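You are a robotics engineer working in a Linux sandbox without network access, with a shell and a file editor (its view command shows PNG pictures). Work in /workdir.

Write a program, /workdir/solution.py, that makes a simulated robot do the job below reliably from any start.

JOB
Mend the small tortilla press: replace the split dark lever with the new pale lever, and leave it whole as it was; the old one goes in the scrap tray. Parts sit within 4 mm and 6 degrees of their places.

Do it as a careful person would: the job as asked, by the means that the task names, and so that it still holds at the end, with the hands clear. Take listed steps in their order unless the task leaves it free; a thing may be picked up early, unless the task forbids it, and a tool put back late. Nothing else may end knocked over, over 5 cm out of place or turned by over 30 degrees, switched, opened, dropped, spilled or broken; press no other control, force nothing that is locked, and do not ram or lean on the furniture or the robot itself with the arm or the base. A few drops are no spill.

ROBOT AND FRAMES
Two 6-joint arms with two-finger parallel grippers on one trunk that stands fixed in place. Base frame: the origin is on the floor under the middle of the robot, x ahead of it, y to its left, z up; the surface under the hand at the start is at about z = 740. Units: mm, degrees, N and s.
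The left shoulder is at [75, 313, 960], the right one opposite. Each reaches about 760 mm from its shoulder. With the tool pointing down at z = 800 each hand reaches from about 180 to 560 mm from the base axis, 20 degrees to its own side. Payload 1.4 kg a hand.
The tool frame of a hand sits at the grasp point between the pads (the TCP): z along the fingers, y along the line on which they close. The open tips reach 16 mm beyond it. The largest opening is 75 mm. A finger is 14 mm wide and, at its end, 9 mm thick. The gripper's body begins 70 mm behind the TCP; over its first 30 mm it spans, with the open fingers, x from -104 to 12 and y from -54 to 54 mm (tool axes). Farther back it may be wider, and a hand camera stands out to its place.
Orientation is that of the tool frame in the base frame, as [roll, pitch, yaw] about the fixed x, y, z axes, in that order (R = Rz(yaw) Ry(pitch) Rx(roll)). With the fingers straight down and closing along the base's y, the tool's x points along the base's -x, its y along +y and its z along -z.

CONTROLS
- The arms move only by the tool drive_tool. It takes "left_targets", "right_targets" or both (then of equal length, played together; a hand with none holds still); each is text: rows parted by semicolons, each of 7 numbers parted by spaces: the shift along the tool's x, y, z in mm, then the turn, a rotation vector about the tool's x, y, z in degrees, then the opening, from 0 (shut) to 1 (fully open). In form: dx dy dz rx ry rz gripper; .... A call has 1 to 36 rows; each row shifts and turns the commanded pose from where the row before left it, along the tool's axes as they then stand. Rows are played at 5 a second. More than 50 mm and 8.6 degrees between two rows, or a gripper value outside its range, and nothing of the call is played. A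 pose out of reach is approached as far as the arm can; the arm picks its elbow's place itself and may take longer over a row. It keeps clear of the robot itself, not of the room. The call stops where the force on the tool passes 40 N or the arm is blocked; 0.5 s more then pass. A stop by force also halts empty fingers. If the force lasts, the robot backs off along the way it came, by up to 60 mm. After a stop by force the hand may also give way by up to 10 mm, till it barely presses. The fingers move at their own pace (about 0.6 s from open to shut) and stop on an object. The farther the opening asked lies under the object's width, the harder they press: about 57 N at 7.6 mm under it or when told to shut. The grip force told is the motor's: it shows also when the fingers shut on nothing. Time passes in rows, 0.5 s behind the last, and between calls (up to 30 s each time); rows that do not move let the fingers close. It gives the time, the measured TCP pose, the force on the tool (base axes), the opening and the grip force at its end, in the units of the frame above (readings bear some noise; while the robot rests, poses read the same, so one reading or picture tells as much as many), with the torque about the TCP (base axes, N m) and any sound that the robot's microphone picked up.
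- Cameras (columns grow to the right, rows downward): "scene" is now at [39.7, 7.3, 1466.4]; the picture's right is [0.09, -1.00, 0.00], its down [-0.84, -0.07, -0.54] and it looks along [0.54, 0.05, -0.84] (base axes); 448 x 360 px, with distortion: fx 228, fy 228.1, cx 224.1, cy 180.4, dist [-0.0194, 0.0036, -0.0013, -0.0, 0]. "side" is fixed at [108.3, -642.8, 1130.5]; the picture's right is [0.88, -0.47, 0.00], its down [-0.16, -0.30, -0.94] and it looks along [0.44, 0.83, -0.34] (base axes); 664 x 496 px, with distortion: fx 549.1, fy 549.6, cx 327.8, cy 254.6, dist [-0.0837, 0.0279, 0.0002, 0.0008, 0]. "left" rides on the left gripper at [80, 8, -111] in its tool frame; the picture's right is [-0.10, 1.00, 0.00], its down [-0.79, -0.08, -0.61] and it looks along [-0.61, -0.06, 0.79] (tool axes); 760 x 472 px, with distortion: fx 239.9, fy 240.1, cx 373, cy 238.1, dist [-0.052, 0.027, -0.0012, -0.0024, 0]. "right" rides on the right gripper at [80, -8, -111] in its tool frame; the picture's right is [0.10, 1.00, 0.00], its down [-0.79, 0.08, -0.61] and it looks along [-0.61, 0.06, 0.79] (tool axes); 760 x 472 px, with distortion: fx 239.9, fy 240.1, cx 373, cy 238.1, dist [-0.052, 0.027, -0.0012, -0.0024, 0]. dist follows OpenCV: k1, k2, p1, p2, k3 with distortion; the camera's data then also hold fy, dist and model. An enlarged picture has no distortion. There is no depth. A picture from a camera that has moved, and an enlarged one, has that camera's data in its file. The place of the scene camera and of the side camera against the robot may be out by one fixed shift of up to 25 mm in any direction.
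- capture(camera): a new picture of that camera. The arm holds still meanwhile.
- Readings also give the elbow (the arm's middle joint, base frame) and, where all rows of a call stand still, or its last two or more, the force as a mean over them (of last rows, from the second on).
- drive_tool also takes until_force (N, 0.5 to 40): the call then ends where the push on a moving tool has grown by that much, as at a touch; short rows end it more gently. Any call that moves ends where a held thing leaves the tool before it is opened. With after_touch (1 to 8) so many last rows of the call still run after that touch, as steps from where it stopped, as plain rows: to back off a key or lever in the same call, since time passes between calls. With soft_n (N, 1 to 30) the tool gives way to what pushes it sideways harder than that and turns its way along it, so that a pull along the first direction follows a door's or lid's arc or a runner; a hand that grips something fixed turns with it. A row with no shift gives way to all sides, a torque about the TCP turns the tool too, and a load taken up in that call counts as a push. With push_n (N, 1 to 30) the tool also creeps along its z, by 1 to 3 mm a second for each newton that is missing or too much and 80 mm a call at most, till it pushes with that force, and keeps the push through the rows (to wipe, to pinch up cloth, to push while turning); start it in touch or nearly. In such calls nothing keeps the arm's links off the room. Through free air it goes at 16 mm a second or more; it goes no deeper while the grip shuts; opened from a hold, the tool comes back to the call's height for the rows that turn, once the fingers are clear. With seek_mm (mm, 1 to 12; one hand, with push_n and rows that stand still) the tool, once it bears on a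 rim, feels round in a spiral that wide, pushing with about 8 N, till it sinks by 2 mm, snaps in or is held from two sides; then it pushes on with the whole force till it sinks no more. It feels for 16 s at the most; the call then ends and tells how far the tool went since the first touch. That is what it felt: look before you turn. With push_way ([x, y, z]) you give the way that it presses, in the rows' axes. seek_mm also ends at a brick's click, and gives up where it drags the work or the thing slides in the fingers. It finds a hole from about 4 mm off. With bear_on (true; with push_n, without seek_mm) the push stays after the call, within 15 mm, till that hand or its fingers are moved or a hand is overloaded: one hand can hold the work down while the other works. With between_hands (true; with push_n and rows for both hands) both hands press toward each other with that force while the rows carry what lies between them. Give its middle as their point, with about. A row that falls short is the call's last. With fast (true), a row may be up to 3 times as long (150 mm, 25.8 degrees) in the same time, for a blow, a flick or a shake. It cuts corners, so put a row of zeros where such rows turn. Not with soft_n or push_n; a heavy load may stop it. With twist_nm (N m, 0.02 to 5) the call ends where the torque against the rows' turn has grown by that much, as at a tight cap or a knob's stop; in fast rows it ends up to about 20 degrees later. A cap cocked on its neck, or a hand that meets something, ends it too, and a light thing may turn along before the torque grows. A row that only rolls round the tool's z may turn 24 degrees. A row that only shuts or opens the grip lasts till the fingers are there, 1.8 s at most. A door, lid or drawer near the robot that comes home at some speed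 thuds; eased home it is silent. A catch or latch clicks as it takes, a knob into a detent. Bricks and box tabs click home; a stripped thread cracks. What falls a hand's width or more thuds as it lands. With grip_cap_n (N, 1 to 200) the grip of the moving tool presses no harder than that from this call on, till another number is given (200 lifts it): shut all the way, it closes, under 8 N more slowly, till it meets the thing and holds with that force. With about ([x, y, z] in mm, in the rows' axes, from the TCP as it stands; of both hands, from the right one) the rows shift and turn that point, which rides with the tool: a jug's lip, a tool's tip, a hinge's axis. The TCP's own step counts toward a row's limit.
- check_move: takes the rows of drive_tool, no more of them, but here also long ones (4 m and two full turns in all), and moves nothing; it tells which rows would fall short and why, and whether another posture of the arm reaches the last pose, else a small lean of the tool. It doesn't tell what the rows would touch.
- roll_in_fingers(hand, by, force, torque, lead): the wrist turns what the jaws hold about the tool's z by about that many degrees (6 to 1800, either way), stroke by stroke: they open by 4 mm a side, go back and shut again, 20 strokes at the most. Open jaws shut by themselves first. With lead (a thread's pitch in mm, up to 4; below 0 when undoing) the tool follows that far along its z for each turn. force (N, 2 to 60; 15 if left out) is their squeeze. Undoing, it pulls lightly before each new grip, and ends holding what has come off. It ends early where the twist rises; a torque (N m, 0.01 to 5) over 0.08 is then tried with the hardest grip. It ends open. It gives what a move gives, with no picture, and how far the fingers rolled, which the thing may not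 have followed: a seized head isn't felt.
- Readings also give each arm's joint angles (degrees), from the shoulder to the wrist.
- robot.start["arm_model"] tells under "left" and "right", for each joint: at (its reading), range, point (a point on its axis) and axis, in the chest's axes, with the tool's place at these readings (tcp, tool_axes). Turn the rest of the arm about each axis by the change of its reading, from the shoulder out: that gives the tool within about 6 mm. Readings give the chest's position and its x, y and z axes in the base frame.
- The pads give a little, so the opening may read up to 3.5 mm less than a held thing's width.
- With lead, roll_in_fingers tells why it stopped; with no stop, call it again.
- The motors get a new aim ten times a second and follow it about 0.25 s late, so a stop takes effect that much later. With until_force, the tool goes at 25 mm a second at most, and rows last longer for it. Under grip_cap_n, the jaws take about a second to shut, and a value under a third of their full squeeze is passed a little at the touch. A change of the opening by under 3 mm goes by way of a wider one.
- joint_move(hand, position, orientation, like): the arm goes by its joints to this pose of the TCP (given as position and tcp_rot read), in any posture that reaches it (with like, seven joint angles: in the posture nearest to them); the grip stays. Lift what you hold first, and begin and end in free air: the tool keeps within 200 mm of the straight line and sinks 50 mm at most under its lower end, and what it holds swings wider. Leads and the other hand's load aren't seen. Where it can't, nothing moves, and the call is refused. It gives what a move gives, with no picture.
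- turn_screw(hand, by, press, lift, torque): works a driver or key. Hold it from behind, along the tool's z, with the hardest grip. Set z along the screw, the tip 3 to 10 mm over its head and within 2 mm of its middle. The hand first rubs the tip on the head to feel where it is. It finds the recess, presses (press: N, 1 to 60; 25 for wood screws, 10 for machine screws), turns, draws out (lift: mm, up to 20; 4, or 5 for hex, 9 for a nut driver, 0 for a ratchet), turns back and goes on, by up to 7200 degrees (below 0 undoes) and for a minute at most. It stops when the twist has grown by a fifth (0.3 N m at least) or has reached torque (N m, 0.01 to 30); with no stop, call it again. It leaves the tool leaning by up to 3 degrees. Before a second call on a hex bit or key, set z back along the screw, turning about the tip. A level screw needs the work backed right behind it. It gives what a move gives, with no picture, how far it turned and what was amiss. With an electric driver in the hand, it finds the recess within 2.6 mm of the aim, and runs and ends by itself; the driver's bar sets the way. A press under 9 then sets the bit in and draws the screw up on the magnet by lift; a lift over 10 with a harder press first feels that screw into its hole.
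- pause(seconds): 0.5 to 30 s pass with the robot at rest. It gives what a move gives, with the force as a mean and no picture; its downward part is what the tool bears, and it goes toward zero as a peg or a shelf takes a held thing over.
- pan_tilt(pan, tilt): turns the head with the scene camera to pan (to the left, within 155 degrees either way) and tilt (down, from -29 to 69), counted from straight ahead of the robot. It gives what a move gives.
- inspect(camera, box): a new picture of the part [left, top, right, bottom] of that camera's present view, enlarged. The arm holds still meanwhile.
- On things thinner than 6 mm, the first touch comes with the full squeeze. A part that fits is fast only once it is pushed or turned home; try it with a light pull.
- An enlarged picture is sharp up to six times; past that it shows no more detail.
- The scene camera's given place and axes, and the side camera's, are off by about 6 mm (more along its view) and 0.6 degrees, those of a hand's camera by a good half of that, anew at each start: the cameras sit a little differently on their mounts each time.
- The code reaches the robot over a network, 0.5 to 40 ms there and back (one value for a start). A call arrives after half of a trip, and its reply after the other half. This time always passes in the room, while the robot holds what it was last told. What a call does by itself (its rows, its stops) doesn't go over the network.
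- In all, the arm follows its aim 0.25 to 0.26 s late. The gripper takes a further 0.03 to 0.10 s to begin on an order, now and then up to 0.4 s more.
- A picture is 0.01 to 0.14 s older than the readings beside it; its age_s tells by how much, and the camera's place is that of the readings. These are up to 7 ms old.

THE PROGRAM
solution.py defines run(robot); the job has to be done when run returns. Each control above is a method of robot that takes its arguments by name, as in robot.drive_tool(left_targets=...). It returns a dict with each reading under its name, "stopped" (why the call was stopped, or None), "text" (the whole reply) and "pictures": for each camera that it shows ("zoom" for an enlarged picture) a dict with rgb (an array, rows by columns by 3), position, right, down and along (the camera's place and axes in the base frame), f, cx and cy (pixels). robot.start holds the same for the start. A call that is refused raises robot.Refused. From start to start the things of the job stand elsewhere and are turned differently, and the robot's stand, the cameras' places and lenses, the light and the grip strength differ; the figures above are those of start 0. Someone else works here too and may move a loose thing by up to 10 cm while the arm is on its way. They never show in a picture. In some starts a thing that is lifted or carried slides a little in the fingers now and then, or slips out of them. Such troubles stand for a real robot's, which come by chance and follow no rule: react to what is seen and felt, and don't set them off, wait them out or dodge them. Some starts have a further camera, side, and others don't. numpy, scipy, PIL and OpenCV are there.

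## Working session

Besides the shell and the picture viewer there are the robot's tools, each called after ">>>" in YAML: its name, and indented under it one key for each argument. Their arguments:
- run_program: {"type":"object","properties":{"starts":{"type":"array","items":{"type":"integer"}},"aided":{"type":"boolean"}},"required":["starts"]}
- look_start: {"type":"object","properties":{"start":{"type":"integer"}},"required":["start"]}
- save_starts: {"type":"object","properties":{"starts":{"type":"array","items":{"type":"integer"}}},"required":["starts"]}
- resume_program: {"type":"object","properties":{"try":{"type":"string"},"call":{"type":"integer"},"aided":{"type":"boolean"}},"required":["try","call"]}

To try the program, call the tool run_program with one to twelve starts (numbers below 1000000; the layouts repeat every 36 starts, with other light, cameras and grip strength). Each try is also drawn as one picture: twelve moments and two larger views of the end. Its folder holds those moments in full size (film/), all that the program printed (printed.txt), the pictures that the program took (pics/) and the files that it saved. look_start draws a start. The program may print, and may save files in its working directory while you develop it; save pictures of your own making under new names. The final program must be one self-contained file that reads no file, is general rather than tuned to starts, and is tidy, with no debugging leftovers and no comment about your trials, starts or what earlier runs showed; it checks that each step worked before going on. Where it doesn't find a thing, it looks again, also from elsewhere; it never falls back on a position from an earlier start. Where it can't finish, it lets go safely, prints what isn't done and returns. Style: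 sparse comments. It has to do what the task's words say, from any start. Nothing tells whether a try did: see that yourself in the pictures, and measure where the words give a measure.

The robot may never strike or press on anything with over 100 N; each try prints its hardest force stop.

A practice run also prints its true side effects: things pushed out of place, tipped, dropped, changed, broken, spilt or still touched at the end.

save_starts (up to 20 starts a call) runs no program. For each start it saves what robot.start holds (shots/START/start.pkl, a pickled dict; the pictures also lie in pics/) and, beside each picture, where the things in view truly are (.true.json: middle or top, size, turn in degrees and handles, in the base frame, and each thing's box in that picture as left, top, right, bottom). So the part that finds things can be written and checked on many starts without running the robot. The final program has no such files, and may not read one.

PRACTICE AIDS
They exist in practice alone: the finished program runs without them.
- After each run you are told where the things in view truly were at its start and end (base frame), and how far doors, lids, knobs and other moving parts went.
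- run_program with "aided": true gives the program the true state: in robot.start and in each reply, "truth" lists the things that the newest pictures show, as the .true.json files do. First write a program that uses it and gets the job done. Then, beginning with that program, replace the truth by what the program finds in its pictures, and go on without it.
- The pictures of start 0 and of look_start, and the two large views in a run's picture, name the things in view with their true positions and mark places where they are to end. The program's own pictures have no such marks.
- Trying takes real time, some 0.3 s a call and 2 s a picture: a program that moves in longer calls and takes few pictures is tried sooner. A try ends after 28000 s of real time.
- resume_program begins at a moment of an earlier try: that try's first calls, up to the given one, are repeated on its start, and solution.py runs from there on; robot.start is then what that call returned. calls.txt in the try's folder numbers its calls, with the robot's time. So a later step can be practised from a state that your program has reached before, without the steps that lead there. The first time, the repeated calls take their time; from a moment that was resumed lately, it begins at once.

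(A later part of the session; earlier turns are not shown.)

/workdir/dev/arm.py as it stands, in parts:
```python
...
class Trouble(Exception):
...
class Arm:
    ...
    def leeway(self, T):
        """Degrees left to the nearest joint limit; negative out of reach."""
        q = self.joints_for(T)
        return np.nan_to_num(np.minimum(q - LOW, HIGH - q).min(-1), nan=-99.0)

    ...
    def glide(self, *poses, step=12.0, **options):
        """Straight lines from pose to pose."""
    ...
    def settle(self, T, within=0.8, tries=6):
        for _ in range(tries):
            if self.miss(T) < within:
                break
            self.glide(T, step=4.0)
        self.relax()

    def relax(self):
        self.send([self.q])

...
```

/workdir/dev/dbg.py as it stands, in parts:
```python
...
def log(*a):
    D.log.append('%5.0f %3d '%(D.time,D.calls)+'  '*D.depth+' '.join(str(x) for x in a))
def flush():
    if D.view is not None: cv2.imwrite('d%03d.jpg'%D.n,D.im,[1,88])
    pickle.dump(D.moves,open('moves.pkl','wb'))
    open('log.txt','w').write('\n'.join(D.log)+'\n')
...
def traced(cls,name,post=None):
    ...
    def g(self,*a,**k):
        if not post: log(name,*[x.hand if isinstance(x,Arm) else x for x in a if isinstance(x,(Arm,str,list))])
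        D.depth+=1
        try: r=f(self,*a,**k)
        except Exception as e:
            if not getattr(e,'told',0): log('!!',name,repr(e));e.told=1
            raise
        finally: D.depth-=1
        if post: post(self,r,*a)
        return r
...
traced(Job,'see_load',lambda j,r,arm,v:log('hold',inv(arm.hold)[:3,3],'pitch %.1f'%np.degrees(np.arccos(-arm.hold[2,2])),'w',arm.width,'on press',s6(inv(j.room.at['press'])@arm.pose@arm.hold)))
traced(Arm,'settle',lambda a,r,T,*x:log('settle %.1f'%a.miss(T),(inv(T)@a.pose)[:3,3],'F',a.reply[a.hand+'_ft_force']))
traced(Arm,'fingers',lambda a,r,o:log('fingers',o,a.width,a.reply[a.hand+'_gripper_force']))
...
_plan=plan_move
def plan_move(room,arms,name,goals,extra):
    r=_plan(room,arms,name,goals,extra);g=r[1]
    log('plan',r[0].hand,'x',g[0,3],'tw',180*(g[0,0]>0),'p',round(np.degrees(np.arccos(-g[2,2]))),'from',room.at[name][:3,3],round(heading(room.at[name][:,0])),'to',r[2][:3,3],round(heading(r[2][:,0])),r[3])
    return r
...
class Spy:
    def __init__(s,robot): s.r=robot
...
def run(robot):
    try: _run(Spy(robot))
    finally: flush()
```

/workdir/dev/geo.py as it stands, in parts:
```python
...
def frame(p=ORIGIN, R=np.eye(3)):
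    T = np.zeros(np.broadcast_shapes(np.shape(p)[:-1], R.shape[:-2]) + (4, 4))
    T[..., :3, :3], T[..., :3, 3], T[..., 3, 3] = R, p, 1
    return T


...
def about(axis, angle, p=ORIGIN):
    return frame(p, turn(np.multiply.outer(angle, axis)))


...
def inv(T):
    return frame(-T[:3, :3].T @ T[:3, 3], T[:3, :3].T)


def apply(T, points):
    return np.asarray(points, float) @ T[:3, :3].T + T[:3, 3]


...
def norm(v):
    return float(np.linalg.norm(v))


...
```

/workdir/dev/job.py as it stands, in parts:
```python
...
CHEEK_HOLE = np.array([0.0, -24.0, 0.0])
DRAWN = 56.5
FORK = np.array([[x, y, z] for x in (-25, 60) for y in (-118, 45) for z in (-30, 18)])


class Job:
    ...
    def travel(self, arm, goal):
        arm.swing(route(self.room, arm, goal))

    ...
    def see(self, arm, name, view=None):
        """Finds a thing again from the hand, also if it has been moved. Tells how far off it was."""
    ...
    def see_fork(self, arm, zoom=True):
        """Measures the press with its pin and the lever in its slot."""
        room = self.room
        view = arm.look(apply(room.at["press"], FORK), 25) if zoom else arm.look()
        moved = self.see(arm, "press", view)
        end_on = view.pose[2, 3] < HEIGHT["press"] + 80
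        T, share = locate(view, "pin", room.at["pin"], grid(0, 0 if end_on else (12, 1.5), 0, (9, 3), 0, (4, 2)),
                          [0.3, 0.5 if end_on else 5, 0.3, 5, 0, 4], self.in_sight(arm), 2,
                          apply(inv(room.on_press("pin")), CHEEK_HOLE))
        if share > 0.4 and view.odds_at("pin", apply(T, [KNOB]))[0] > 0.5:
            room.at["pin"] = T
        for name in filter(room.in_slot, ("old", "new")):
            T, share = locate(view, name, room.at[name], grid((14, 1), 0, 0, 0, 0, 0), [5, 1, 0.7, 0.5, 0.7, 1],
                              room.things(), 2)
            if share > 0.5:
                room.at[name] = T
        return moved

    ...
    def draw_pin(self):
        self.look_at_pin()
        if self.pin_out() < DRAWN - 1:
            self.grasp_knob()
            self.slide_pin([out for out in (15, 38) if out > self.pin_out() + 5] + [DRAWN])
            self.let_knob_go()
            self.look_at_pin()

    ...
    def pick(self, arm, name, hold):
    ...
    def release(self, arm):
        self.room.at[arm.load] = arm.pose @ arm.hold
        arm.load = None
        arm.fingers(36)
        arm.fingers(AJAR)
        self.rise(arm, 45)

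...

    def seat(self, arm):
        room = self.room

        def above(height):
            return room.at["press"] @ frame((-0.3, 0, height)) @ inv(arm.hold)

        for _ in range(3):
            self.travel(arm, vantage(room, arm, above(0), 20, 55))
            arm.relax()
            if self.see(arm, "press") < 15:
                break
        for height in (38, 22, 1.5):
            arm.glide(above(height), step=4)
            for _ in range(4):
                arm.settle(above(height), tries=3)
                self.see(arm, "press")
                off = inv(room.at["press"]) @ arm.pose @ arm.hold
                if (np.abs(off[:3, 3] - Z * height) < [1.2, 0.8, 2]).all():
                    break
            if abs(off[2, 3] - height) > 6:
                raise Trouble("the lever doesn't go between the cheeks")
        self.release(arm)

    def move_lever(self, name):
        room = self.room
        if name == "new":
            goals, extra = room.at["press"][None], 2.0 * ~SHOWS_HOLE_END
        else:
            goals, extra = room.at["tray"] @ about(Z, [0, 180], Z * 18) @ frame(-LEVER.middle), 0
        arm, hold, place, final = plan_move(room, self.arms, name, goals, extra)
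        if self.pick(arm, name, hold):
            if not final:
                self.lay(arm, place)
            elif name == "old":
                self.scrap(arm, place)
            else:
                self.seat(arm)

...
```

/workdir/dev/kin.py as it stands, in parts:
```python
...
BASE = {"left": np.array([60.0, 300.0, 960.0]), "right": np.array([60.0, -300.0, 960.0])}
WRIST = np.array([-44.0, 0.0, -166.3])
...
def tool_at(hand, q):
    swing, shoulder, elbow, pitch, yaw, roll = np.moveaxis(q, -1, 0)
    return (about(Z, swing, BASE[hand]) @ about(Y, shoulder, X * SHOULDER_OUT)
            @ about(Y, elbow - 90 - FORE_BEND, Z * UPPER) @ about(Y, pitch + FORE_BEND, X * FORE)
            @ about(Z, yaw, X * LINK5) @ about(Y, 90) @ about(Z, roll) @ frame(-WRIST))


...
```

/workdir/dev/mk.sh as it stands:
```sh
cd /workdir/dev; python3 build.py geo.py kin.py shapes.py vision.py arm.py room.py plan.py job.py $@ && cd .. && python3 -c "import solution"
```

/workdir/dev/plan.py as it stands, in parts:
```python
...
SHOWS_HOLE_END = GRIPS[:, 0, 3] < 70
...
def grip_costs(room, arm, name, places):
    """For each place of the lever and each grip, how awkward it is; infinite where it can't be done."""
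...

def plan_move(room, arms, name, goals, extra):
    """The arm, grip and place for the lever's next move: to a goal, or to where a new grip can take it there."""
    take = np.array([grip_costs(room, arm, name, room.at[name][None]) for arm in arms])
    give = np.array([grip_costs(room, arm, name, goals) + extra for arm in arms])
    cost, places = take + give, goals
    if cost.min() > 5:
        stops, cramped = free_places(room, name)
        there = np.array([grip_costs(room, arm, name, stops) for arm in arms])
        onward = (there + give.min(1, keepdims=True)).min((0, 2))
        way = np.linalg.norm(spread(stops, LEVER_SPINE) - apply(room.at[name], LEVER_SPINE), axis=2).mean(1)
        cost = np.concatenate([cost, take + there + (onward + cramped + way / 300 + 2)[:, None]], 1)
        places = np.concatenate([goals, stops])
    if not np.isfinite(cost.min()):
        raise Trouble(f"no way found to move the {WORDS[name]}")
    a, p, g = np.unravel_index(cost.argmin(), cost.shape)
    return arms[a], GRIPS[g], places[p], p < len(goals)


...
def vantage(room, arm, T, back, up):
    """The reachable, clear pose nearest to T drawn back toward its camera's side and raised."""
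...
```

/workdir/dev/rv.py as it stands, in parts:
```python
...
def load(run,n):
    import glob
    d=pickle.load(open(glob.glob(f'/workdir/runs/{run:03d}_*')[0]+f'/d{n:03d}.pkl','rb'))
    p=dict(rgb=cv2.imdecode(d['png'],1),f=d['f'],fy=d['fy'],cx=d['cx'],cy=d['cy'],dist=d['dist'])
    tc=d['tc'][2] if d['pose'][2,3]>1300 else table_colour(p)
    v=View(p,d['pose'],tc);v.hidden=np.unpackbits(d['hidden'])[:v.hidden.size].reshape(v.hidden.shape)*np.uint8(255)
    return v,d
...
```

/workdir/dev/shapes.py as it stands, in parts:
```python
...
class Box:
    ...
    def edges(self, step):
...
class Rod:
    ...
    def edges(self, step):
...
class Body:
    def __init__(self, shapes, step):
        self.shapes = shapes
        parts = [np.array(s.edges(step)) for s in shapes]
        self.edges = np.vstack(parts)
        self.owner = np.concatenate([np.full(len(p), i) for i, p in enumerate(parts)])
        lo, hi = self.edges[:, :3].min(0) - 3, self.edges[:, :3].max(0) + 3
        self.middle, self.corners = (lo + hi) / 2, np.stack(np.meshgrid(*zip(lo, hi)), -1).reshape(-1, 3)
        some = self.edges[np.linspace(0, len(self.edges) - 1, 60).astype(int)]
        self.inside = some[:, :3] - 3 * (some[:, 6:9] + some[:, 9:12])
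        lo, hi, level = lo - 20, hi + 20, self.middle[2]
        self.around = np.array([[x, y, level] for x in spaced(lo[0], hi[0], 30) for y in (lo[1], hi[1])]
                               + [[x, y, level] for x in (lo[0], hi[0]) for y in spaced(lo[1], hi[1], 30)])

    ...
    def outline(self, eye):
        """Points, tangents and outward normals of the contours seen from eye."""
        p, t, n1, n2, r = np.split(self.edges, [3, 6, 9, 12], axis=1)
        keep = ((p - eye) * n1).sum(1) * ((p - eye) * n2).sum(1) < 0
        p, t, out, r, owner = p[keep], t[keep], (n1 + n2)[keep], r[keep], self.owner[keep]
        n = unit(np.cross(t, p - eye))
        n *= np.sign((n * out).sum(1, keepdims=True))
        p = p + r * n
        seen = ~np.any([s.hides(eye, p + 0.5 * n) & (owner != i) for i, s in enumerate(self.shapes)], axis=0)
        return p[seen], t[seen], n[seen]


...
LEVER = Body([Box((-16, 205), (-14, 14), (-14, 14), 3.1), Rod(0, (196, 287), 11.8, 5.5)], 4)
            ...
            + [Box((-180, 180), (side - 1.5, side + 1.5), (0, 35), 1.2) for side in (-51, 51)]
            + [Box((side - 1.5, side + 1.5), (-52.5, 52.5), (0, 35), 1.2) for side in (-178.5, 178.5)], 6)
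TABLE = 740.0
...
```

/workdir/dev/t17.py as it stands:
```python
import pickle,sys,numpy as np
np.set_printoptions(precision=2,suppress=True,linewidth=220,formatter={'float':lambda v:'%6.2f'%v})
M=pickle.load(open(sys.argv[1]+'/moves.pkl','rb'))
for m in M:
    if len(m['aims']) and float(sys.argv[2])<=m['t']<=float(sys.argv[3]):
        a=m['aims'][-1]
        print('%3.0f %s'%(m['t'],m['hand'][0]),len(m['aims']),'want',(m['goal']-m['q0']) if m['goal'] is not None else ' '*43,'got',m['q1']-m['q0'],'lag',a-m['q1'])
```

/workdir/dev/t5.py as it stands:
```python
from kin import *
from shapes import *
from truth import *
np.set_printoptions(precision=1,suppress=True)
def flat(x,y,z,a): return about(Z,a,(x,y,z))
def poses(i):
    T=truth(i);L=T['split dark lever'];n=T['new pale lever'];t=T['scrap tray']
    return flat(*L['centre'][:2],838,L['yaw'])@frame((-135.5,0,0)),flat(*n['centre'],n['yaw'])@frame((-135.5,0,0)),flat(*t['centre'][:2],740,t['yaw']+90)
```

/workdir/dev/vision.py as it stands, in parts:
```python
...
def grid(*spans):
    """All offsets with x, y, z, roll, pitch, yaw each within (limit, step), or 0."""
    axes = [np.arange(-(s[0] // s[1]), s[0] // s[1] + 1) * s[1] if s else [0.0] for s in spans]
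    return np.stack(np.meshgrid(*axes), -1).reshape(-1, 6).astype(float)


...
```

View /tmp/m.png

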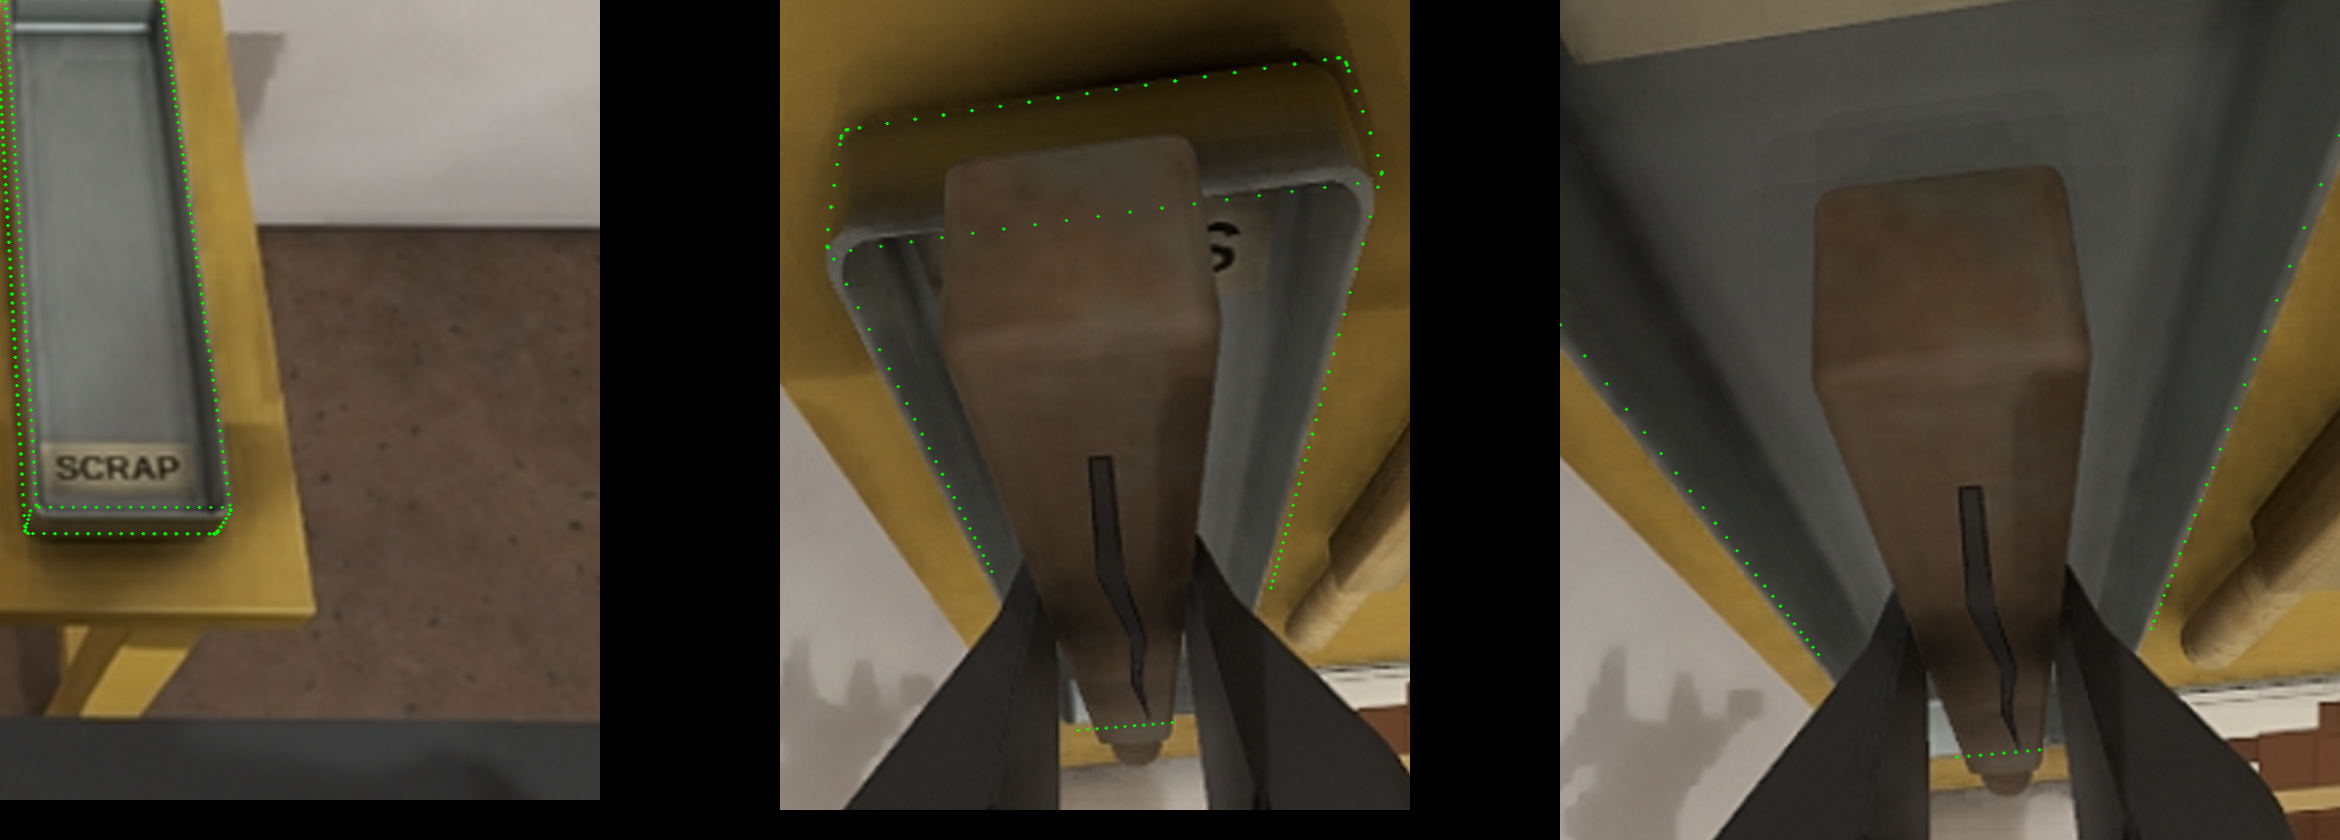

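```bash
cd /workdir/dev; python3 - <<'E'
s=open('shapes.py').read()
s=s.replace('''    def __init__(self, shapes, step):
        self.shapes = shapes
        parts = [np.array(s.edges(step)) for s in shapes]
''','''    def __init__(self, shapes, step, visible=None):
        self.shapes, self.visible = shapes, visible or shapes
        parts = [np.array(s.edges(step)) for s in self.visible]
''')
s=s.replace("for i, s in enumerate(self.shapes)], axis=0)\n        return p[seen]","for i, s in enumerate(self.visible)], axis=0)\n        return p[seen]")
s=s.replace('''(0, 35), 1.2) for side in (-178.5, 178.5)], 6)''','''(0, 35), 1.2) for side in (-178.5, 178.5)], 6,
            [Box((-180, 180), (-52.5, 52.5), (31, 35), 1.5)])  # its outer walls mirror the table''')
open('shapes.py','w').write(s)

s=open('plan.py').read()
s=s.replace('''def plan_move(room, arms, name, goals, extra):
''','''def at_slot(x, y, z, yaw=0.0):
    """The lever's pose on the press, by the middle of its square end."""
    return about(Z, yaw, (x, y, z)) @ frame(X * 16)


def slot_mouth(side):
    return at_slot(27, -3 * side, 3, 10 * side)


def destination(room, arms, name):
    """Where the lever may end, and what each arm's grips cost there."""
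    if name == "old":
        goals = room.at["tray"] @ about(Z, [0, 180], Z * 18) @ frame(-LEVER.middle)
        return goals, np.array([grip_costs(room, arm, name, goals) for arm in arms])
    poses = room.at["press"] @ np.array([frame(), slot_mouth(-1), slot_mouth(1)])
    costs = np.array([grip_costs(room, arm, name, poses) for arm in arms])
    return poses[:1], np.maximum(costs[:, :1], costs[:, 1:].min(1, keepdims=True)) + 2 * ~SHOWS_HOLE_END


def plan_move(room, arms, name):
''')
s=s.replace('''    give = np.array([grip_costs(room, arm, name, goals) + extra for arm in arms])
''','''    goals, give = destination(room, arms, name)
''')
open('plan.py','w').write(s)

s=open('job.py').read()
old=s[s.index("    def seat(self, arm):"):s.index("        if self.pick(arm, name, hold):")]
new='''    def bring(self, arm, place, within):
        """Brings the held lever to a pose on the press, by sight. Gives what is left of the way."""
        room = self.room
        for _ in range(4):
            arm.settle(room.at["press"] @ place @ inv(arm.hold), tries=3)
            self.see(arm, "press")
            off = (inv(room.at["press"]) @ arm.pose @ arm.hold - place)[:3, 3]
            if (np.abs(off) < within).all():
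                break
        return off

    def seat(self, arm):
        """Slides the lever in between the cheeks: askew, one corner first, then across and straight."""
        room = self.room

        def tool(place):
            return room.at["press"] @ place @ inv(arm.hold)

        side = max((-1, 1), key=lambda s: arm.leeway(tool(slot_mouth(s))))
        for _ in range(3):
            self.travel(arm, vantage(room, arm, tool(slot_mouth(side)), 25, 50))
            arm.relax()
            if self.see(arm, "press") < 15:
                break
        arm.glide(tool(frame((6, 0, 25)) @ slot_mouth(side)), tool(slot_mouth(side)), step=5)
        for sweep in (1.2, 2.5, 3.5):
            self.bring(arm, slot_mouth(side), [3, 1.5, 4])
            arm.glide(tool(at_slot(14, -3 * side, 3, 10 * side)), tool(at_slot(11.5, sweep * side, 3, 10 * side)),
                      tool(at_slot(6, 0, 3, 4 * side)), step=2)
            self.see(arm, "press")
            if apply(inv(room.at["press"]) @ arm.pose @ arm.hold, -16 * X)[0] < 12:
                break
        else:
            raise Trouble("the lever doesn't go between the cheeks")
        arm.glide(tool(at_slot(-3, 0, 2)), tool(frame(Z)), step=3)
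        self.bring(arm, frame(Z), [0.8, 1.5, 2.5])
        self.release(arm)

    def move_lever(self, name):
        arm, hold, place, final = plan_move(self.room, self.arms, name)
'''
s=s.replace(old,new)
s=s.replace("DRAWN = 56.5\n","DRAWN = 56.5\nCLEAR = 54.3\n").replace("DRAWN - 1","CLEAR")
s=s.replace('''        for name in filter(room.in_slot, ("old", "new")):
''','''        for name in filter(room.in_slot, () if zoom else ("old", "new")):
''')
open('job.py','w').write(s)
s=open('dbg.py').read()
s=s.replace("name,goals,extra","name")
s=s.replace("traced(Arm,'settle'","traced(Job,'bring',lambda j,r,*a:log('bring off',r))\ntraced(Arm,'settle'")
open('dbg.py','w').write(s)
s=open('t14.py').read()
s=s.replace("name,goals,extra","name")
open('t14.py','w').write(s)
E
sed -n '/^class Body/,/def hides/p' shapes.py; grep -n "middle" room.py | head -20
```

```text
class Body:
    def __init__(self, shapes, step, visible=None):
        self.shapes, self.visible = shapes, visible or shapes
        parts = [np.array(s.edges(step)) for s in self.visible]
        self.edges = np.vstack(parts)
        self.owner = np.concatenate([np.full(len(p), i) for i, p in enumerate(parts)])
        lo, hi = self.edges[:, :3].min(0) - 3, self.edges[:, :3].max(0) + 3
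        self.middle, self.corners = (lo + hi) / 2, np.stack(np.meshgrid(*zip(lo, hi)), -1).reshape(-1, 3)
        some = self.edges[np.linspace(0, len(self.edges) - 1, 60).astype(int)]
        self.inside = some[:, :3] - 3 * (some[:, 6:9] + some[:, 9:12])
        lo, hi, level = lo - 20, hi + 20, self.middle[2]
        self.around = np.array([[x, y, level] for x in spaced(lo[0], hi[0], 30) for y in (lo[1], hi[1])]
                               + [[x, y, level] for x in (lo[0], hi[0]) for y in spaced(lo[1], hi[1], 30)])

    def hides(self, eye, points):
12:    """The pose laid level at that height, with its middle on the same line of sight."""
13:    middle = BODIES[name].middle
14:    ray = apply(T, middle) - eye
15:    return about(Z, heading(T[:, 0]), eye + ray * (height + middle[2] - eye[2]) / ray[2]) @ frame(-middle)
77:            middle = (foot[0, 1] + foot[-1, 1]) / 2
78:            self.at["leaflet"] = (about(Z, -np.degrees(np.arctan(dx / dy)), (x + (middle - y) * dx / dy, middle, TABLE))
83:        middle = BODIES[name].middle
84:        spots = REGION[::2, ::2].reshape(-1, 3) + Z * (HEIGHT[name] + middle[2] - TABLE)
87:            spots = spots[np.linalg.norm(spots - apply(near, middle), axis=1) < 150]
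```

```bash
cd /workdir/dev; python3 - <<'E'
s=open('dbg.py').read()
s=s.replace("    finally: flush()","    except Exception as e:\n        import traceback;t=traceback.extract_tb(e.__traceback__);print('FAILED',repr(e),[f.name+':%d'%f.lineno for f in t if f.name not in('g','run')][-4:])\n    finally: flush()")
open('dbg.py','w').write(s)
E
python3 t14.py | cut -c1-90; sh mk.sh dbg.py
```

```text
0 2.9s press [ -6. -12.] new [ -6. -14.] tray [ -8. -13.] True leaf [268. 282.] -0 |old r 
1 2.9s press [-11.   1.] new [-10.  -1.] tray [-11.  -0.] True leaf [239. 260.] 5 |old l 1
2 2.2s press [-15.  -7.] new [-12. -11.] tray [-14. -11.] True leaf [190. 298.] 1 |old r 1
3 2.1s press [-13.  11.] new [-15.  12.] tray [-21.  13.] True leaf [250. 325.] -3 |old l 
4 2.1s press [ 12. -13.] new [ 14. -14.] tray [ 14. -14.] True leaf [272. 280.] -1 |old r 
5 2.4s press [-3. 26.] new [-6. 22.] tray [-7. 23.] |old l 120/0/24 [360. -80.] -100 1s |o
7 2.2s press [ -6. -14.] new [-10. -10.] tray [-2. -7.] True leaf [226. 182.] -4 |old r 12
8 2.2s press [-13.  -4.] new [-11.  -4.] tray [-23.  -0.] True leaf [203. 284.] -0 |old l 
11 2.8s press [25. -0.] new [29. -7.] tray [ 26. -10.] True leaf [287. 242.] 4 |old l 120/
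13 3.0s press [-23.  -1.] new [-20.  -1.] tray [-20.   1.] True leaf [168. 295.] 0 |old l 
19 2.1s press [-10.  10.] new [-13.   9.] tray [-11.   8.] True leaf [221. 248.] 1 |old r 
20 2.2s press [-4. 17.] new [-4. 15.] tray [-4. 16.] True leaf [250. 310.] 3 |old l 160/18
24 2.6s press [11. 14.] new [10. 10.] tray [10.  8.] True leaf [223. 270.] -3 X X
30 2.9s press [ 3. 13.] new [ 2. 14.] tray [ 2. 14.] True leaf [237. 295.] -3 |old l 80/0/
```

>>> run_program:
  starts: [30,0,1]
  aided: true

```text
start 30: the program ran to its end; ended at 296 s after 205 calls; force stops 0; side effects: none; picture: runs/015_start30/film.png
truly, at the start (base frame, mm): small tortilla press middle [495.0, 195.0, 798.0], turned -58.0 degrees; new pale lever middle [423.0, -37.0, 754.0], turned -8.0 degrees; red-knobbed pivot pin middle [424.0, 292.0, 838.0], turned -58.0 degrees; split dark lever middle [504.0, 182.0, 838.0], turned -58.0 degrees; mend tray top [462.0, -150.0, 744.0], turned -90.0 degrees; scrap tray middle [462.0, -150.0, 757.0], turned -90.0 degrees; small tortilla press lid middle [489.0, 201.0, 797.0], turned to -0.0 degrees (shut 0.0, open 105.0)
truly, at the end (base frame, mm): small tortilla press middle [495.0, 195.0, 798.0], turned -58.0 degrees; new pale lever middle [504.0, 182.0, 838.0], turned -58.0 degrees; red-knobbed pivot pin middle [424.0, 292.0, 838.0], turned -58.0 degrees; split dark lever middle [461.0, -147.0, 758.0], turned 0.0 degrees; mend tray top [462.0, -150.0, 744.0], turned -90.0 degrees; small tortilla press lid middle [489.0, 201.0, 797.0], turned to -0.0 degrees (shut 0.0, open 105.0)
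truly, parts that move: small tortilla press lid turns from 0 (shut) to 105 (open) degrees: -0 at the start, -0 to -0 on the way, -0 at the end
[]

start 0: the program ran to its end; ended at 333 s after 225 calls; force stops 0; side effects: none; picture: runs/015_start0/film.png
truly, at the start (base frame, mm): small tortilla press middle [483.0, 148.0, 798.0], turned -110.0 degrees; new pale lever middle [479.0, -69.0, 754.0], turned -178.0 degrees; red-knobbed pivot pin middle [517.0, 264.0, 838.0], turned -111.0 degrees; split dark lever middle [477.0, 134.0, 838.0], turned -110.0 degrees; mend tray top [462.0, -200.0, 744.0], turned -90.0 degrees; scrap tray middle [462.0, -200.0, 757.0], turned -90.0 degrees; small tortilla press lid middle [484.0, 157.0, 797.0], turned to -0.0 degrees (shut 0.0, open 105.0)
truly, at the end (base frame, mm): small tortilla press middle [483.0, 148.0, 798.0], turned -110.0 degrees; new pale lever middle [478.0, 134.0, 838.0], turned -110.0 degrees; red-knobbed pivot pin middle [517.0, 264.0, 838.0], turned -111.0 degrees; split dark lever middle [465.0, -204.0, 758.0], turned 178.0 degrees; mend tray top [462.0, -200.0, 744.0], turned -90.0 degrees; scrap tray middle [462.0, -200.0, 757.0], turned -90.0 degrees; small tortilla press lid middle [484.0, 157.0, 797.0], turned to -0.0 degrees (shut 0.0, open 105.0)
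truly, parts that move: small tortilla press lid turns from 0 (shut) to 105 (open) degrees: -0 at the start, -0 to -0 on the way, -0 at the end
[]

start 1: the program ran to its end; ended at 83 s after 46 calls; force stops 0; side effects: mend pin is still touched; picture: runs/015_start1/film.png
truly, at the start (base frame, mm): small tortilla press middle [545.0, 127.0, 798.0], turned -54.0 degrees; new pale lever middle [547.0, -87.0, 754.0], turned -2.0 degrees; red-knobbed pivot pin middle [467.0, 218.0, 838.0], turned -54.0 degrees; split dark lever middle [554.0, 114.0, 838.0], turned -54.0 degrees; mend tray top [512.0, -200.0, 744.0], turned -90.0 degrees; scrap tray middle [512.0, -200.0, 757.0], turned -90.0 degrees; small tortilla press lid middle [538.0, 132.0, 797.0], turned to -0.0 degrees (shut 0.0, open 105.0)
truly, at the end (base frame, mm): small tortilla press middle [536.0, 123.0, 798.0], turned -51.0 degrees; new pale lever middle [547.0, -87.0, 754.0], turned -2.0 degrees; red-knobbed pivot pin middle [429.0, 191.0, 840.0], turned -53.0 degrees; split dark lever middle [546.0, 109.0, 840.0], turned -51.0 degrees; mend tray top [512.0, -200.0, 744.0], turned -90.0 degrees; small tortilla press lid middle [529.0, 127.0, 797.0], turned to -0.0 degrees (shut 0.0, open 105.0); scrap tray middle [512.0, -200.0, 757.0], turned -90.0 degrees
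truly, parts that move: small tortilla press lid turns from 0 (shut) to 105 (open) degrees: -0 at the start, -0 to -0 on the way, -0 at the end
FAILED Trouble('the pin sticks') ['work:1180', 'step:1169', 'draw_pin:1038', 'slide_pin:1027']
```

```bash
cd /workdir/runs; grep -v '#' 015_start1/log.txt | sed -n '/grasp_knob/,$p' | cut -c1-170; grep '#' 015_start1/log.txt | tail -6; echo; grep -v '#' 015_start30/log.txt | sed -n '/seat left/,$p' | cut -c1-170;  python3 ../dev/t17.py 015_start1 66 90
```

```text
   46  17   grasp_knob
   56  24     settle 0.4 [ 0.4 -0.2 -0. ] F [-0.5, 1.0, 0.5]
   56  25     fork out 1.1 pin 0.1 -1.1 -0.5 -1.0 -0.0 -0.2 old 0.3 0.1 0.0 0.0 -0.0 0.1 tcp [  1.1 -58.3   9.6] moved 0.7
   61  29     settle 0.5 [0.5 0.1 0.2] F [0.1, 1.2, 0.1]
   61  30     fork out 1.1 pin 0.2 -1.1 -0.6 -1.2 -0.0 -0.5 old 0.3 0.1 0.0 0.0 -0.0 0.1 tcp [ -1.  -58.3   7. ] moved 1.5
   65  31     fingers 0 23.1 16.8
   65  31   slide_pin [15, 38, 56.5]
   70  35     settle 1.2 [-0.9 -0.   0.8] F [-0.2, 1.0, 0.1]
   70  36     fork out 13.5 pin -0.6 -13.9 1.5 6.8 0.1 2.6 old 0.3 0.1 0.0 0.0 -0.0 0.1 tcp [  0.2 -71.5   5.8] moved 0.8
   77  40     settle 6.3 [-5.3  0.   3.3] F [-0.2, 0.2, -1.7]
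   77  41     fork out 31.5 pin -0.5 -31.5 2.3 1.0 -0.2 0.3 old 0.3 0.1 0.0 0.0 -0.0 0.1 tcp [ -1.7 -87.1  11.9] moved 1.3
   83  45     settle 8.9 [-8.  -0.4  3.9] F [1.7, -0.6, -1.7]
   83  46     fork out 46.7 pin -2.3 -47.0 6.1 -5.6 -1.0 -2.7 old 0.3 0.1 0.0 0.0 -0.0 0.1 tcp [ -3.3 -88.8  12.8] moved 16.8
   83  46     !! slide_pin Trouble('the pin sticks')
   70  36       #8 press q0.77 c0.59 d -0.6 0.4 0.5 -0.2 0.0 0.0
   70  36       #8 pin q0.67 c0.77 d -0.4 -0.1 1.2 6.5 0.0 2.3
   77  41       #9 press q0.80 c0.68 d 0.2 -1.3 0.0 0.1 -0.1 0.0
   77  41       #9 pin q0.63 c0.78 d -0.1 0.0 0.1 -0.5 -0.0 -0.4
   83  46       #10 press q0.86 c0.69 d -2.0 -14.5 -0.0 0.1 -0.0 2.8
   83  46       #10 pin q0.58 c0.71 d -1.7 0.8 2.8 -6.9 -0.2 -4.0

  158  99   seat left
  164 102     hold [61.6  0.3  9.7] pitch 30.7 w 27.2 on press 12.4 -8.8 55.0 -1.4 7.5 10.3
  172 107       settle 0.9 [ 0.   0.9 -0.2] F [-1.7, -1.3, -2.2]
  172 108       hold [61.6  0.2  9.4] pitch 30.6 w 27.2 on press 42.5 0.5 3.5 -0.1 0.1 10.1
  172 108     bring off [ 0.  -0.1  0.5]
  178 110     hold [61.7  0.3  9.4] pitch 30.7 w 27.2 on press 21.2 -0.1 2.2 -0.3 0.4 3.9
  183 113       settle 0.7 [ 0.5 -0.5  0.3] F [-0.7, -0.4, -0.2]
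  183 114       hold [61.6  0.4  9.6] pitch 30.6 w 27.2 on press -0.2 -0.6 0.4 0.1 0.1 0.0
  183 114     bring off [ 0.  -0.4 -0.5]
  183 114     release left
  185 115       fingers 36 36.4 0.1
  186 116       fingers 54.0 54.2 0.0
  188 117 drive_pin
  188 117   look_at_pin
  194 120     fork out 54.7 pin 0.6 -55.0 -4.2 6.5 -0.0 -0.6 new 0.2 -0.1 0.3 0.1 -0.0 0.1 tcp [ -2.2 -51.2  68.5] moved 1.9
  194 120   grasp_knob
  208 131     settle 2.2 [-0.2 -2.1 -0.6] F [-0.4, -0.1, 0.1]
  208 132     fork out 54.9 pin 0.5 -55.1 -3.2 4.6 -0.1 -0.7 new 0.2 -0.1 0.3 0.1 -0.0 0.1 tcp [   2.4 -113.7   -3. ] moved 2.2
  215 139     settle 1.3 [-0.7  0.6  0.9] F [1.0, -1.0, 1.2]
  215 140     fork out 55.0 pin 0.4 -55.1 -3.2 4.7 -0.1 -0.8 new 0.2 -0.1 0.3 0.1 -0.0 0.1 tcp [  -0.3 -112.3   -0.9] moved 1.6
  219 141     fingers 0 22.9 20.2
  219 141   slide_pin [np.float64(54.98065628481365), 46, 30, 15, -1]
  222 143     settle 1.0 [0.3 0.2 0.9] F [-0.4, -2.5, -0.8]
  222 144     fork out 54.6 pin 0.7 -54.7 -1.6 0.8 0.0 1.3 new 0.2 -0.1 0.3 0.1 -0.0 0.1 tcp [   1.9 -109.7    4.9] moved 4.8
  226 147     settle 1.0 [0.9 0.2 0.2] F [0.0, -1.3, -0.2]
  226 148     fork out 46.6 pin -0.5 -46.6 -1.0 -0.8 0.0 -1.2 new 0.2 -0.1 0.3 0.1 -0.0 0.1 tcp [  -1.8 -103.     7.6] moved 4.3
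  231 152     settle 0.6 [0.3 0.3 0.4] F [-0.4, -0.5, 0.0]
  231 153     fork out 30.0 pin -0.3 -30.0 -0.5 0.4 0.0 0.5 new 0.2 -0.1 0.3 0.1 -0.0 0.1 tcp [  0.1 -86.6   7. ] moved 0.7
  236 157     settle 1.0 [0.8 0.7 0. ] F [-0.3, 0.1, 0.2]
  236 158     fork out 15.6 pin -0.3 -15.6 -0.9 -1.6 0.1 -1.7 new 0.2 -0.1 0.3 0.1 -0.0 0.1 tcp [ -0.9 -72.3   7.7] moved 0.6
  242 162     settle 3.2 [ 2.2  1.4 -1.9] F [-1.1, -0.9, 1.4]
  242 163     fork out 2.0 pin -1.9 -2.0 0.0 1.5 0.8 1.9 new 0.2 -0.1 0.3 0.1 -0.0 0.1 tcp [  0.3 -59.4   6.6] moved 1.5
  242 163   let_knob_go
  244 164     fingers 34 34.1 0.0
  245 165     fingers 54.0 53.9 0.0
  247 166   look_at_pin
  251 169     fork out 4.7 pin -1.9 -5.0 -3.2 -6.5 0.7 2.3 new -0.1 0.6 0.4 0.1 0.0 -0.2 tcp [ -2.9 -30.9  64.1] moved 0.8
  251 169 drive_pin
  251 169   look_at_pin
  254 172     fork out 4.3 pin -1.9 -4.6 -2.8 -5.2 0.7 2.3 new -0.3 0.6 0.4 0.1 -0.0 -0.2 tcp [  0.9 -27.4  68. ] moved 1.9
  254 172   grasp_knob
  265 180     settle 0.4 [-0.3  0.3  0. ] F [0.5, -0.2, 0.6]
  265 181     fork out 4.4 pin -1.9 -4.5 -1.5 -1.7 0.8 2.3 new -0.3 0.6 0.4 0.1 -0.0 -0.2 tcp [  1.4 -61.    9.2] moved 1.5
  271 187     settle 0.9 [-0.5  0.6 -0.4] F [0.1, 0.1, 1.2]
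  271 188     fork out 4.5 pin -1.8 -4.5 -1.6 -1.6 0.8 2.1 new -0.3 0.6 0.4 0.1 -0.0 -0.2 tcp [ -0.2 -61.8   7.4] moved 0.4
  275 189     fingers 0 23.0 18.9
  275 189   slide_pin [np.float64(4.464359134724013), -1]
  277 191     settle 0.7 [0.2 0.6 0.3] F [-0.3, -2.8, 0.0]
  277 192     fork out 4.5 pin -0.9 -4.5 -0.5 -0.3 -0.0 0.8 new -0.3 0.6 0.4 0.1 -0.0 -0.2 tcp [ -0.3 -62.4   6.6] moved 1.4
  282 196     settle 1.0 [ 0.7  0.6 -0.3] F [-2.3, -0.3, 2.4]
  282 197     fork out -0.2 pin -1.1 0.2 -0.4 -0.1 0.0 1.1 new -0.3 0.6 0.4 0.1 -0.0 -0.2 tcp [ -0.4 -57.9   6.6] moved 1.0
  282 197   let_knob_go
  284 198     fingers 34 33.6 0.0
  285 199     fingers 54.0 53.9 0.0
  287 200   look_at_pin
  291 203     fork out -0.6 pin -1.2 0.6 -0.3 0.2 0.1 1.3 new -0.4 0.6 0.4 0.1 -0.0 -0.3 tcp [ -1.9 -30.2  65.4] moved 0.9
  291 203 survey
 67 l 6 want [ -2.70  -0.48   1.09   1.14   2.18  -3.39] got [ -2.71  -0.36   0.97   1.07   2.68  -3.51] lag [ -0.31  -1.78   0.87   1.22   0.41  -0.45]
 68 l 1 want [  0.02  -0.12   0.12   0.07  -0.50   0.12] got [  0.11  -0.18   0.16  -0.13  -0.40   0.17] lag [ -0.09  -1.68   0.78   0.20  -1.12  -0.05]
 69 l 1 want [ -0.09   0.05  -0.04   0.20  -0.11  -0.05] got [ -0.11   0.23  -0.19   0.24   0.11  -0.12] lag [ -0.30   0.80   0.15   1.15  -0.22   0.08]
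 70 l 1 want                                             got [  0.07  -0.01   0.02  -0.07   0.09  -0.05] lag [ -0.07   0.01  -0.02   0.07  -0.09   0.05]
 74 l 12 want [ -0.43  -2.75  -0.47   5.76  -6.67  -0.09] got [ -0.18  -2.22  -0.49   4.41  -4.98   0.09] lag [ -0.55  -2.19  -1.14   2.52  -2.77  -0.18]
 75 l 2 want [ -0.25  -0.52   0.03   1.35  -1.69  -0.18] got [  0.05  -0.20   0.07   0.10  -0.36   0.14] lag [ -0.67  -2.30  -0.04   2.70  -2.67  -0.32]
 76 l 2 want [ -0.30  -0.32  -0.04   1.26  -1.33  -0.32] got [ -0.04  -0.12   0.04   0.11  -0.21  -0.28] lag [ -0.72  -2.36  -0.09   2.94  -2.78  -0.54]
 77 l 1 want                                             got [  0.04   0.03  -0.01   0.05   0.26  -0.01] lag [ -0.04  -0.03   0.01  -0.05  -0.26   0.01]
 80 l 10 want [ -3.62  -0.80   0.79   3.07   0.16  -4.22] got [ -2.71  -0.77   1.03   1.30   1.76  -4.35] lag [ -1.49  -2.27   0.55   3.99  -0.92  -0.40]
 82 l 3 want [ -0.91  -0.03  -0.25   1.77  -1.61   0.13] got [ -0.22   0.16  -0.52   1.11  -0.73  -0.21] lag [ -1.40  -0.19  -0.88   3.41  -2.93   0.33]
 83 l 2 want [ -0.69  -0.19   0.27   0.66  -0.88   0.33] got [  0.04  -0.12   0.03  -0.00  -0.14   0.08] lag [ -1.61  -2.32   0.88   3.41  -2.94   1.00]
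 83 l 1 want                                             got [  0.08   0.05   0.09  -0.30   0.39  -0.06] lag [ -0.08  -0.05  -0.09   0.30  -0.39   0.06]
```

```bash
cd /workdir/dev; cat > t20.py <<'E'
from job import *
import pickle,glob
import matplotlib; matplotlib.use('Agg')
import matplotlib.pyplot as plt
fig,ax=plt.subplots(2,6,figsize=(20,8))
for r,f in enumerate(sorted(glob.glob('../runs/01[45]*/moves.pkl'))):
    M=pickle.load(open(f,'rb'))
    for m in M:
        if m['goal'] is None: continue
        A=m['aims'];lag=A[-1]-m['q1'];got=m['q1']-m['q0']
        T=tool_at(m['hand'],m['q1']);reach=norm(apply(T,WRIST)[:2]-BASE[m['hand']][:2])
        for j in range(6):
            if abs(lag[j])<0.02 or (m['w']<25): continue
            mov=got[j]*np.sign(lag[j])
            c='C%d'%r if m['hand']=='left' else 'k'
            ax[0,j].plot(np.clip(got[j],-2,2),lag[j],'x' if m['load'] else '.',c=c,ms=4)
            if mov>0.25: ax[1,j].plot(reach,lag[j],'x' if m['load'] else '.',c=c,ms=4)
for a in ax.flat: a.grid();a.set_ylim(-3,2.5)
plt.tight_layout();plt.savefig('/tmp/m.png',dpi=80)
E
python3 t20.py
```

```text
Traceback (most recent call last):
  File "/workdir/dev/t20.py", line 3, in <module>
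    import matplotlib; matplotlib.use('Agg')
    ^^^^^^^^^^^^^^^^^
ModuleNotFoundError: No module named 'matplotlib'
```

View /tmp/m.png

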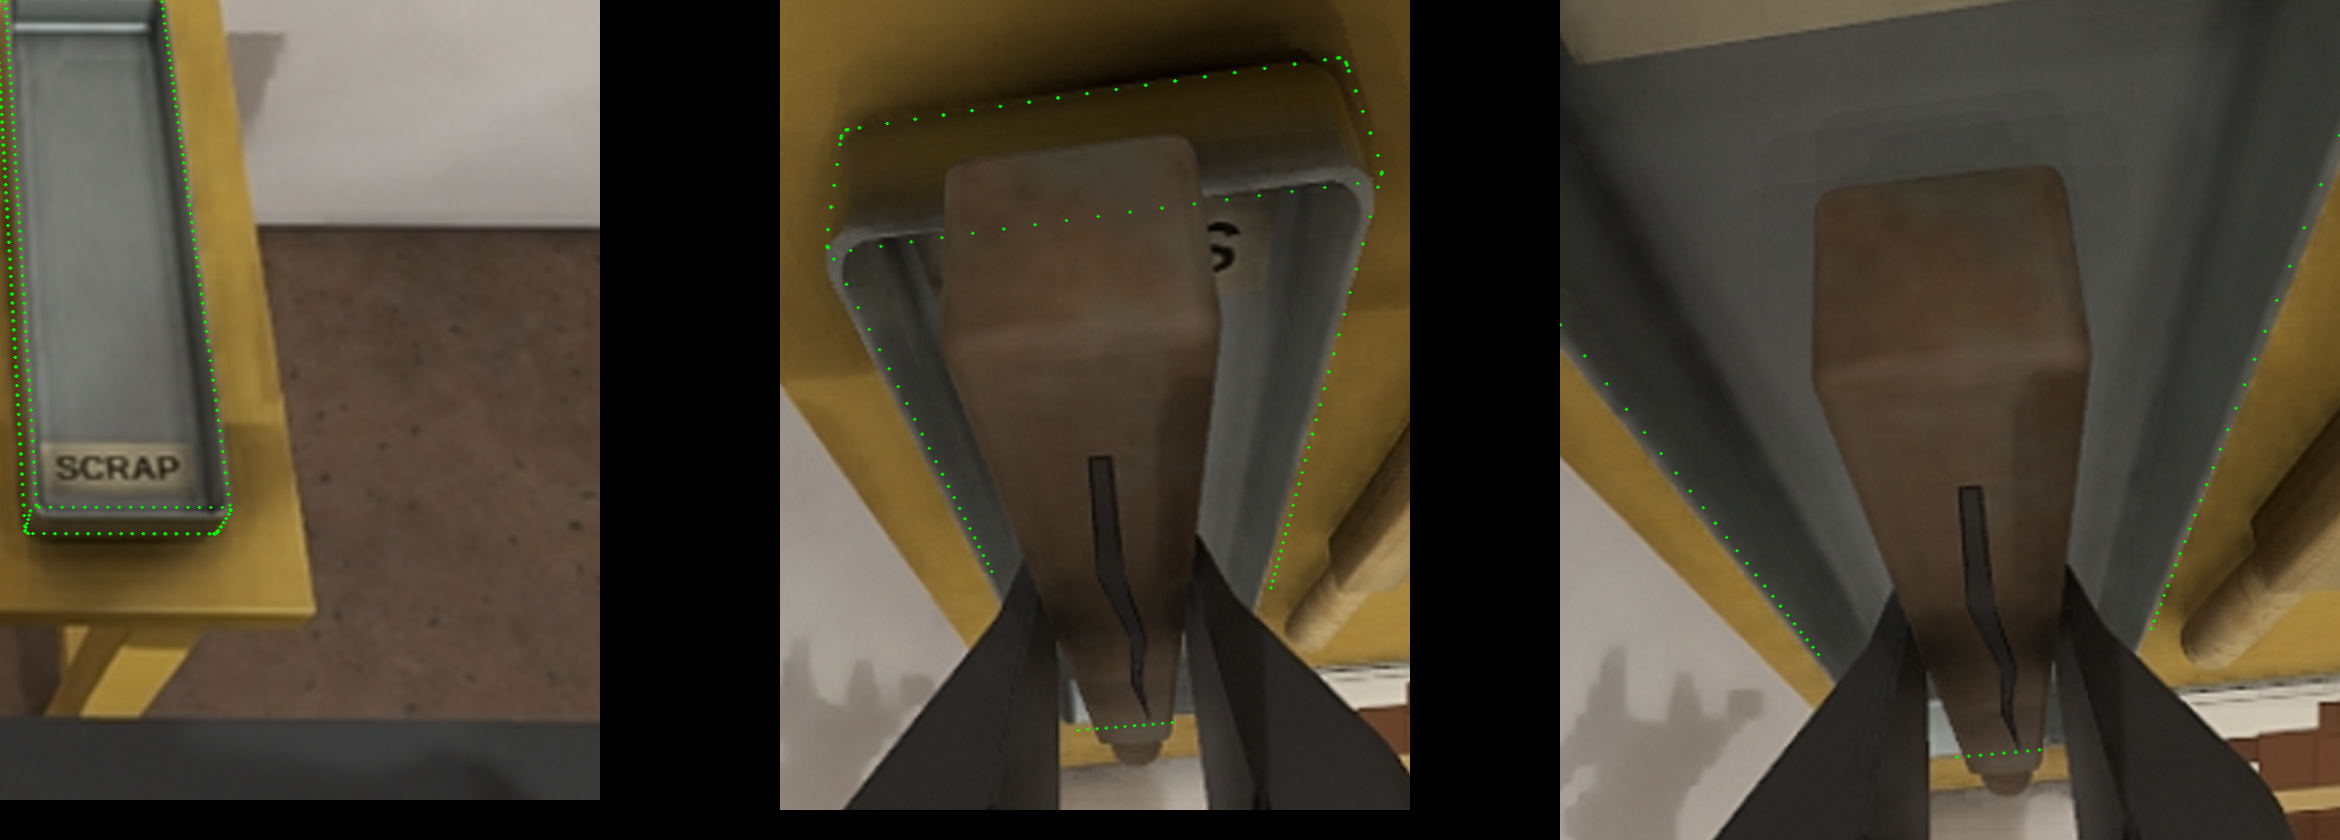

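```bash
cd /workdir/dev; cat > t20.py <<'E'
from job import *
import pickle,glob,sys
im=np.full((640,1440,3),255,np.uint8);C=[(0,0,255),(0,160,0),(255,0,0),(0,140,255),(200,0,200),(200,200,0)]*3
def pt(r,j,x,y,c,load):
    u=(int(j*240+120+x*110),int(r*320+145-y*52))
    cv2.drawMarker(im,u,c,cv2.MARKER_TILTED_CROSS,5) if load else cv2.circle(im,u,2,c,-1)
for r in range(2):
    for y in range(-3,3): cv2.line(im,(0,r*320+145-y*52),(1440,r*320+145-y*52),(200,200,200) if y else (0,0,0))
for j in range(12): cv2.line(im,(j*120,0),(j*120,640),(200,200,200) if j%2 else (0,0,0))
for r,f in enumerate(sorted(glob.glob(sys.argv[1]+'/moves.pkl'))):
    M=pickle.load(open(f,'rb'))
    for m in M:
        if m['goal'] is None: continue
        A=m['aims'];lag=A[-1]-m['q1'];got=m['q1']-m['q0']
        T=tool_at(m['hand'],m['q1']);reach=norm(apply(T,WRIST)[:2]-BASE[m['hand']][:2])
        for j in range(6):
            if abs(A[-1][j]-m['goal'][j])<0.02 or (m['w']<25): continue
            mov=got[j]*np.sign(lag[j])
            c=C[r] if m['hand']=='left' else (0,0,0)
            pt(0,j,np.clip(got[j],-1.5,1.5)/1.5,lag[j],c,m['load'])
            if mov>0.25: pt(1,j,(reach-300)/220,lag[j],c,m['load'])
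cv2.imwrite('/tmp/m.png',im)
E
python3 t20.py '../runs/01[45]*'
```

```text
(no output)
```

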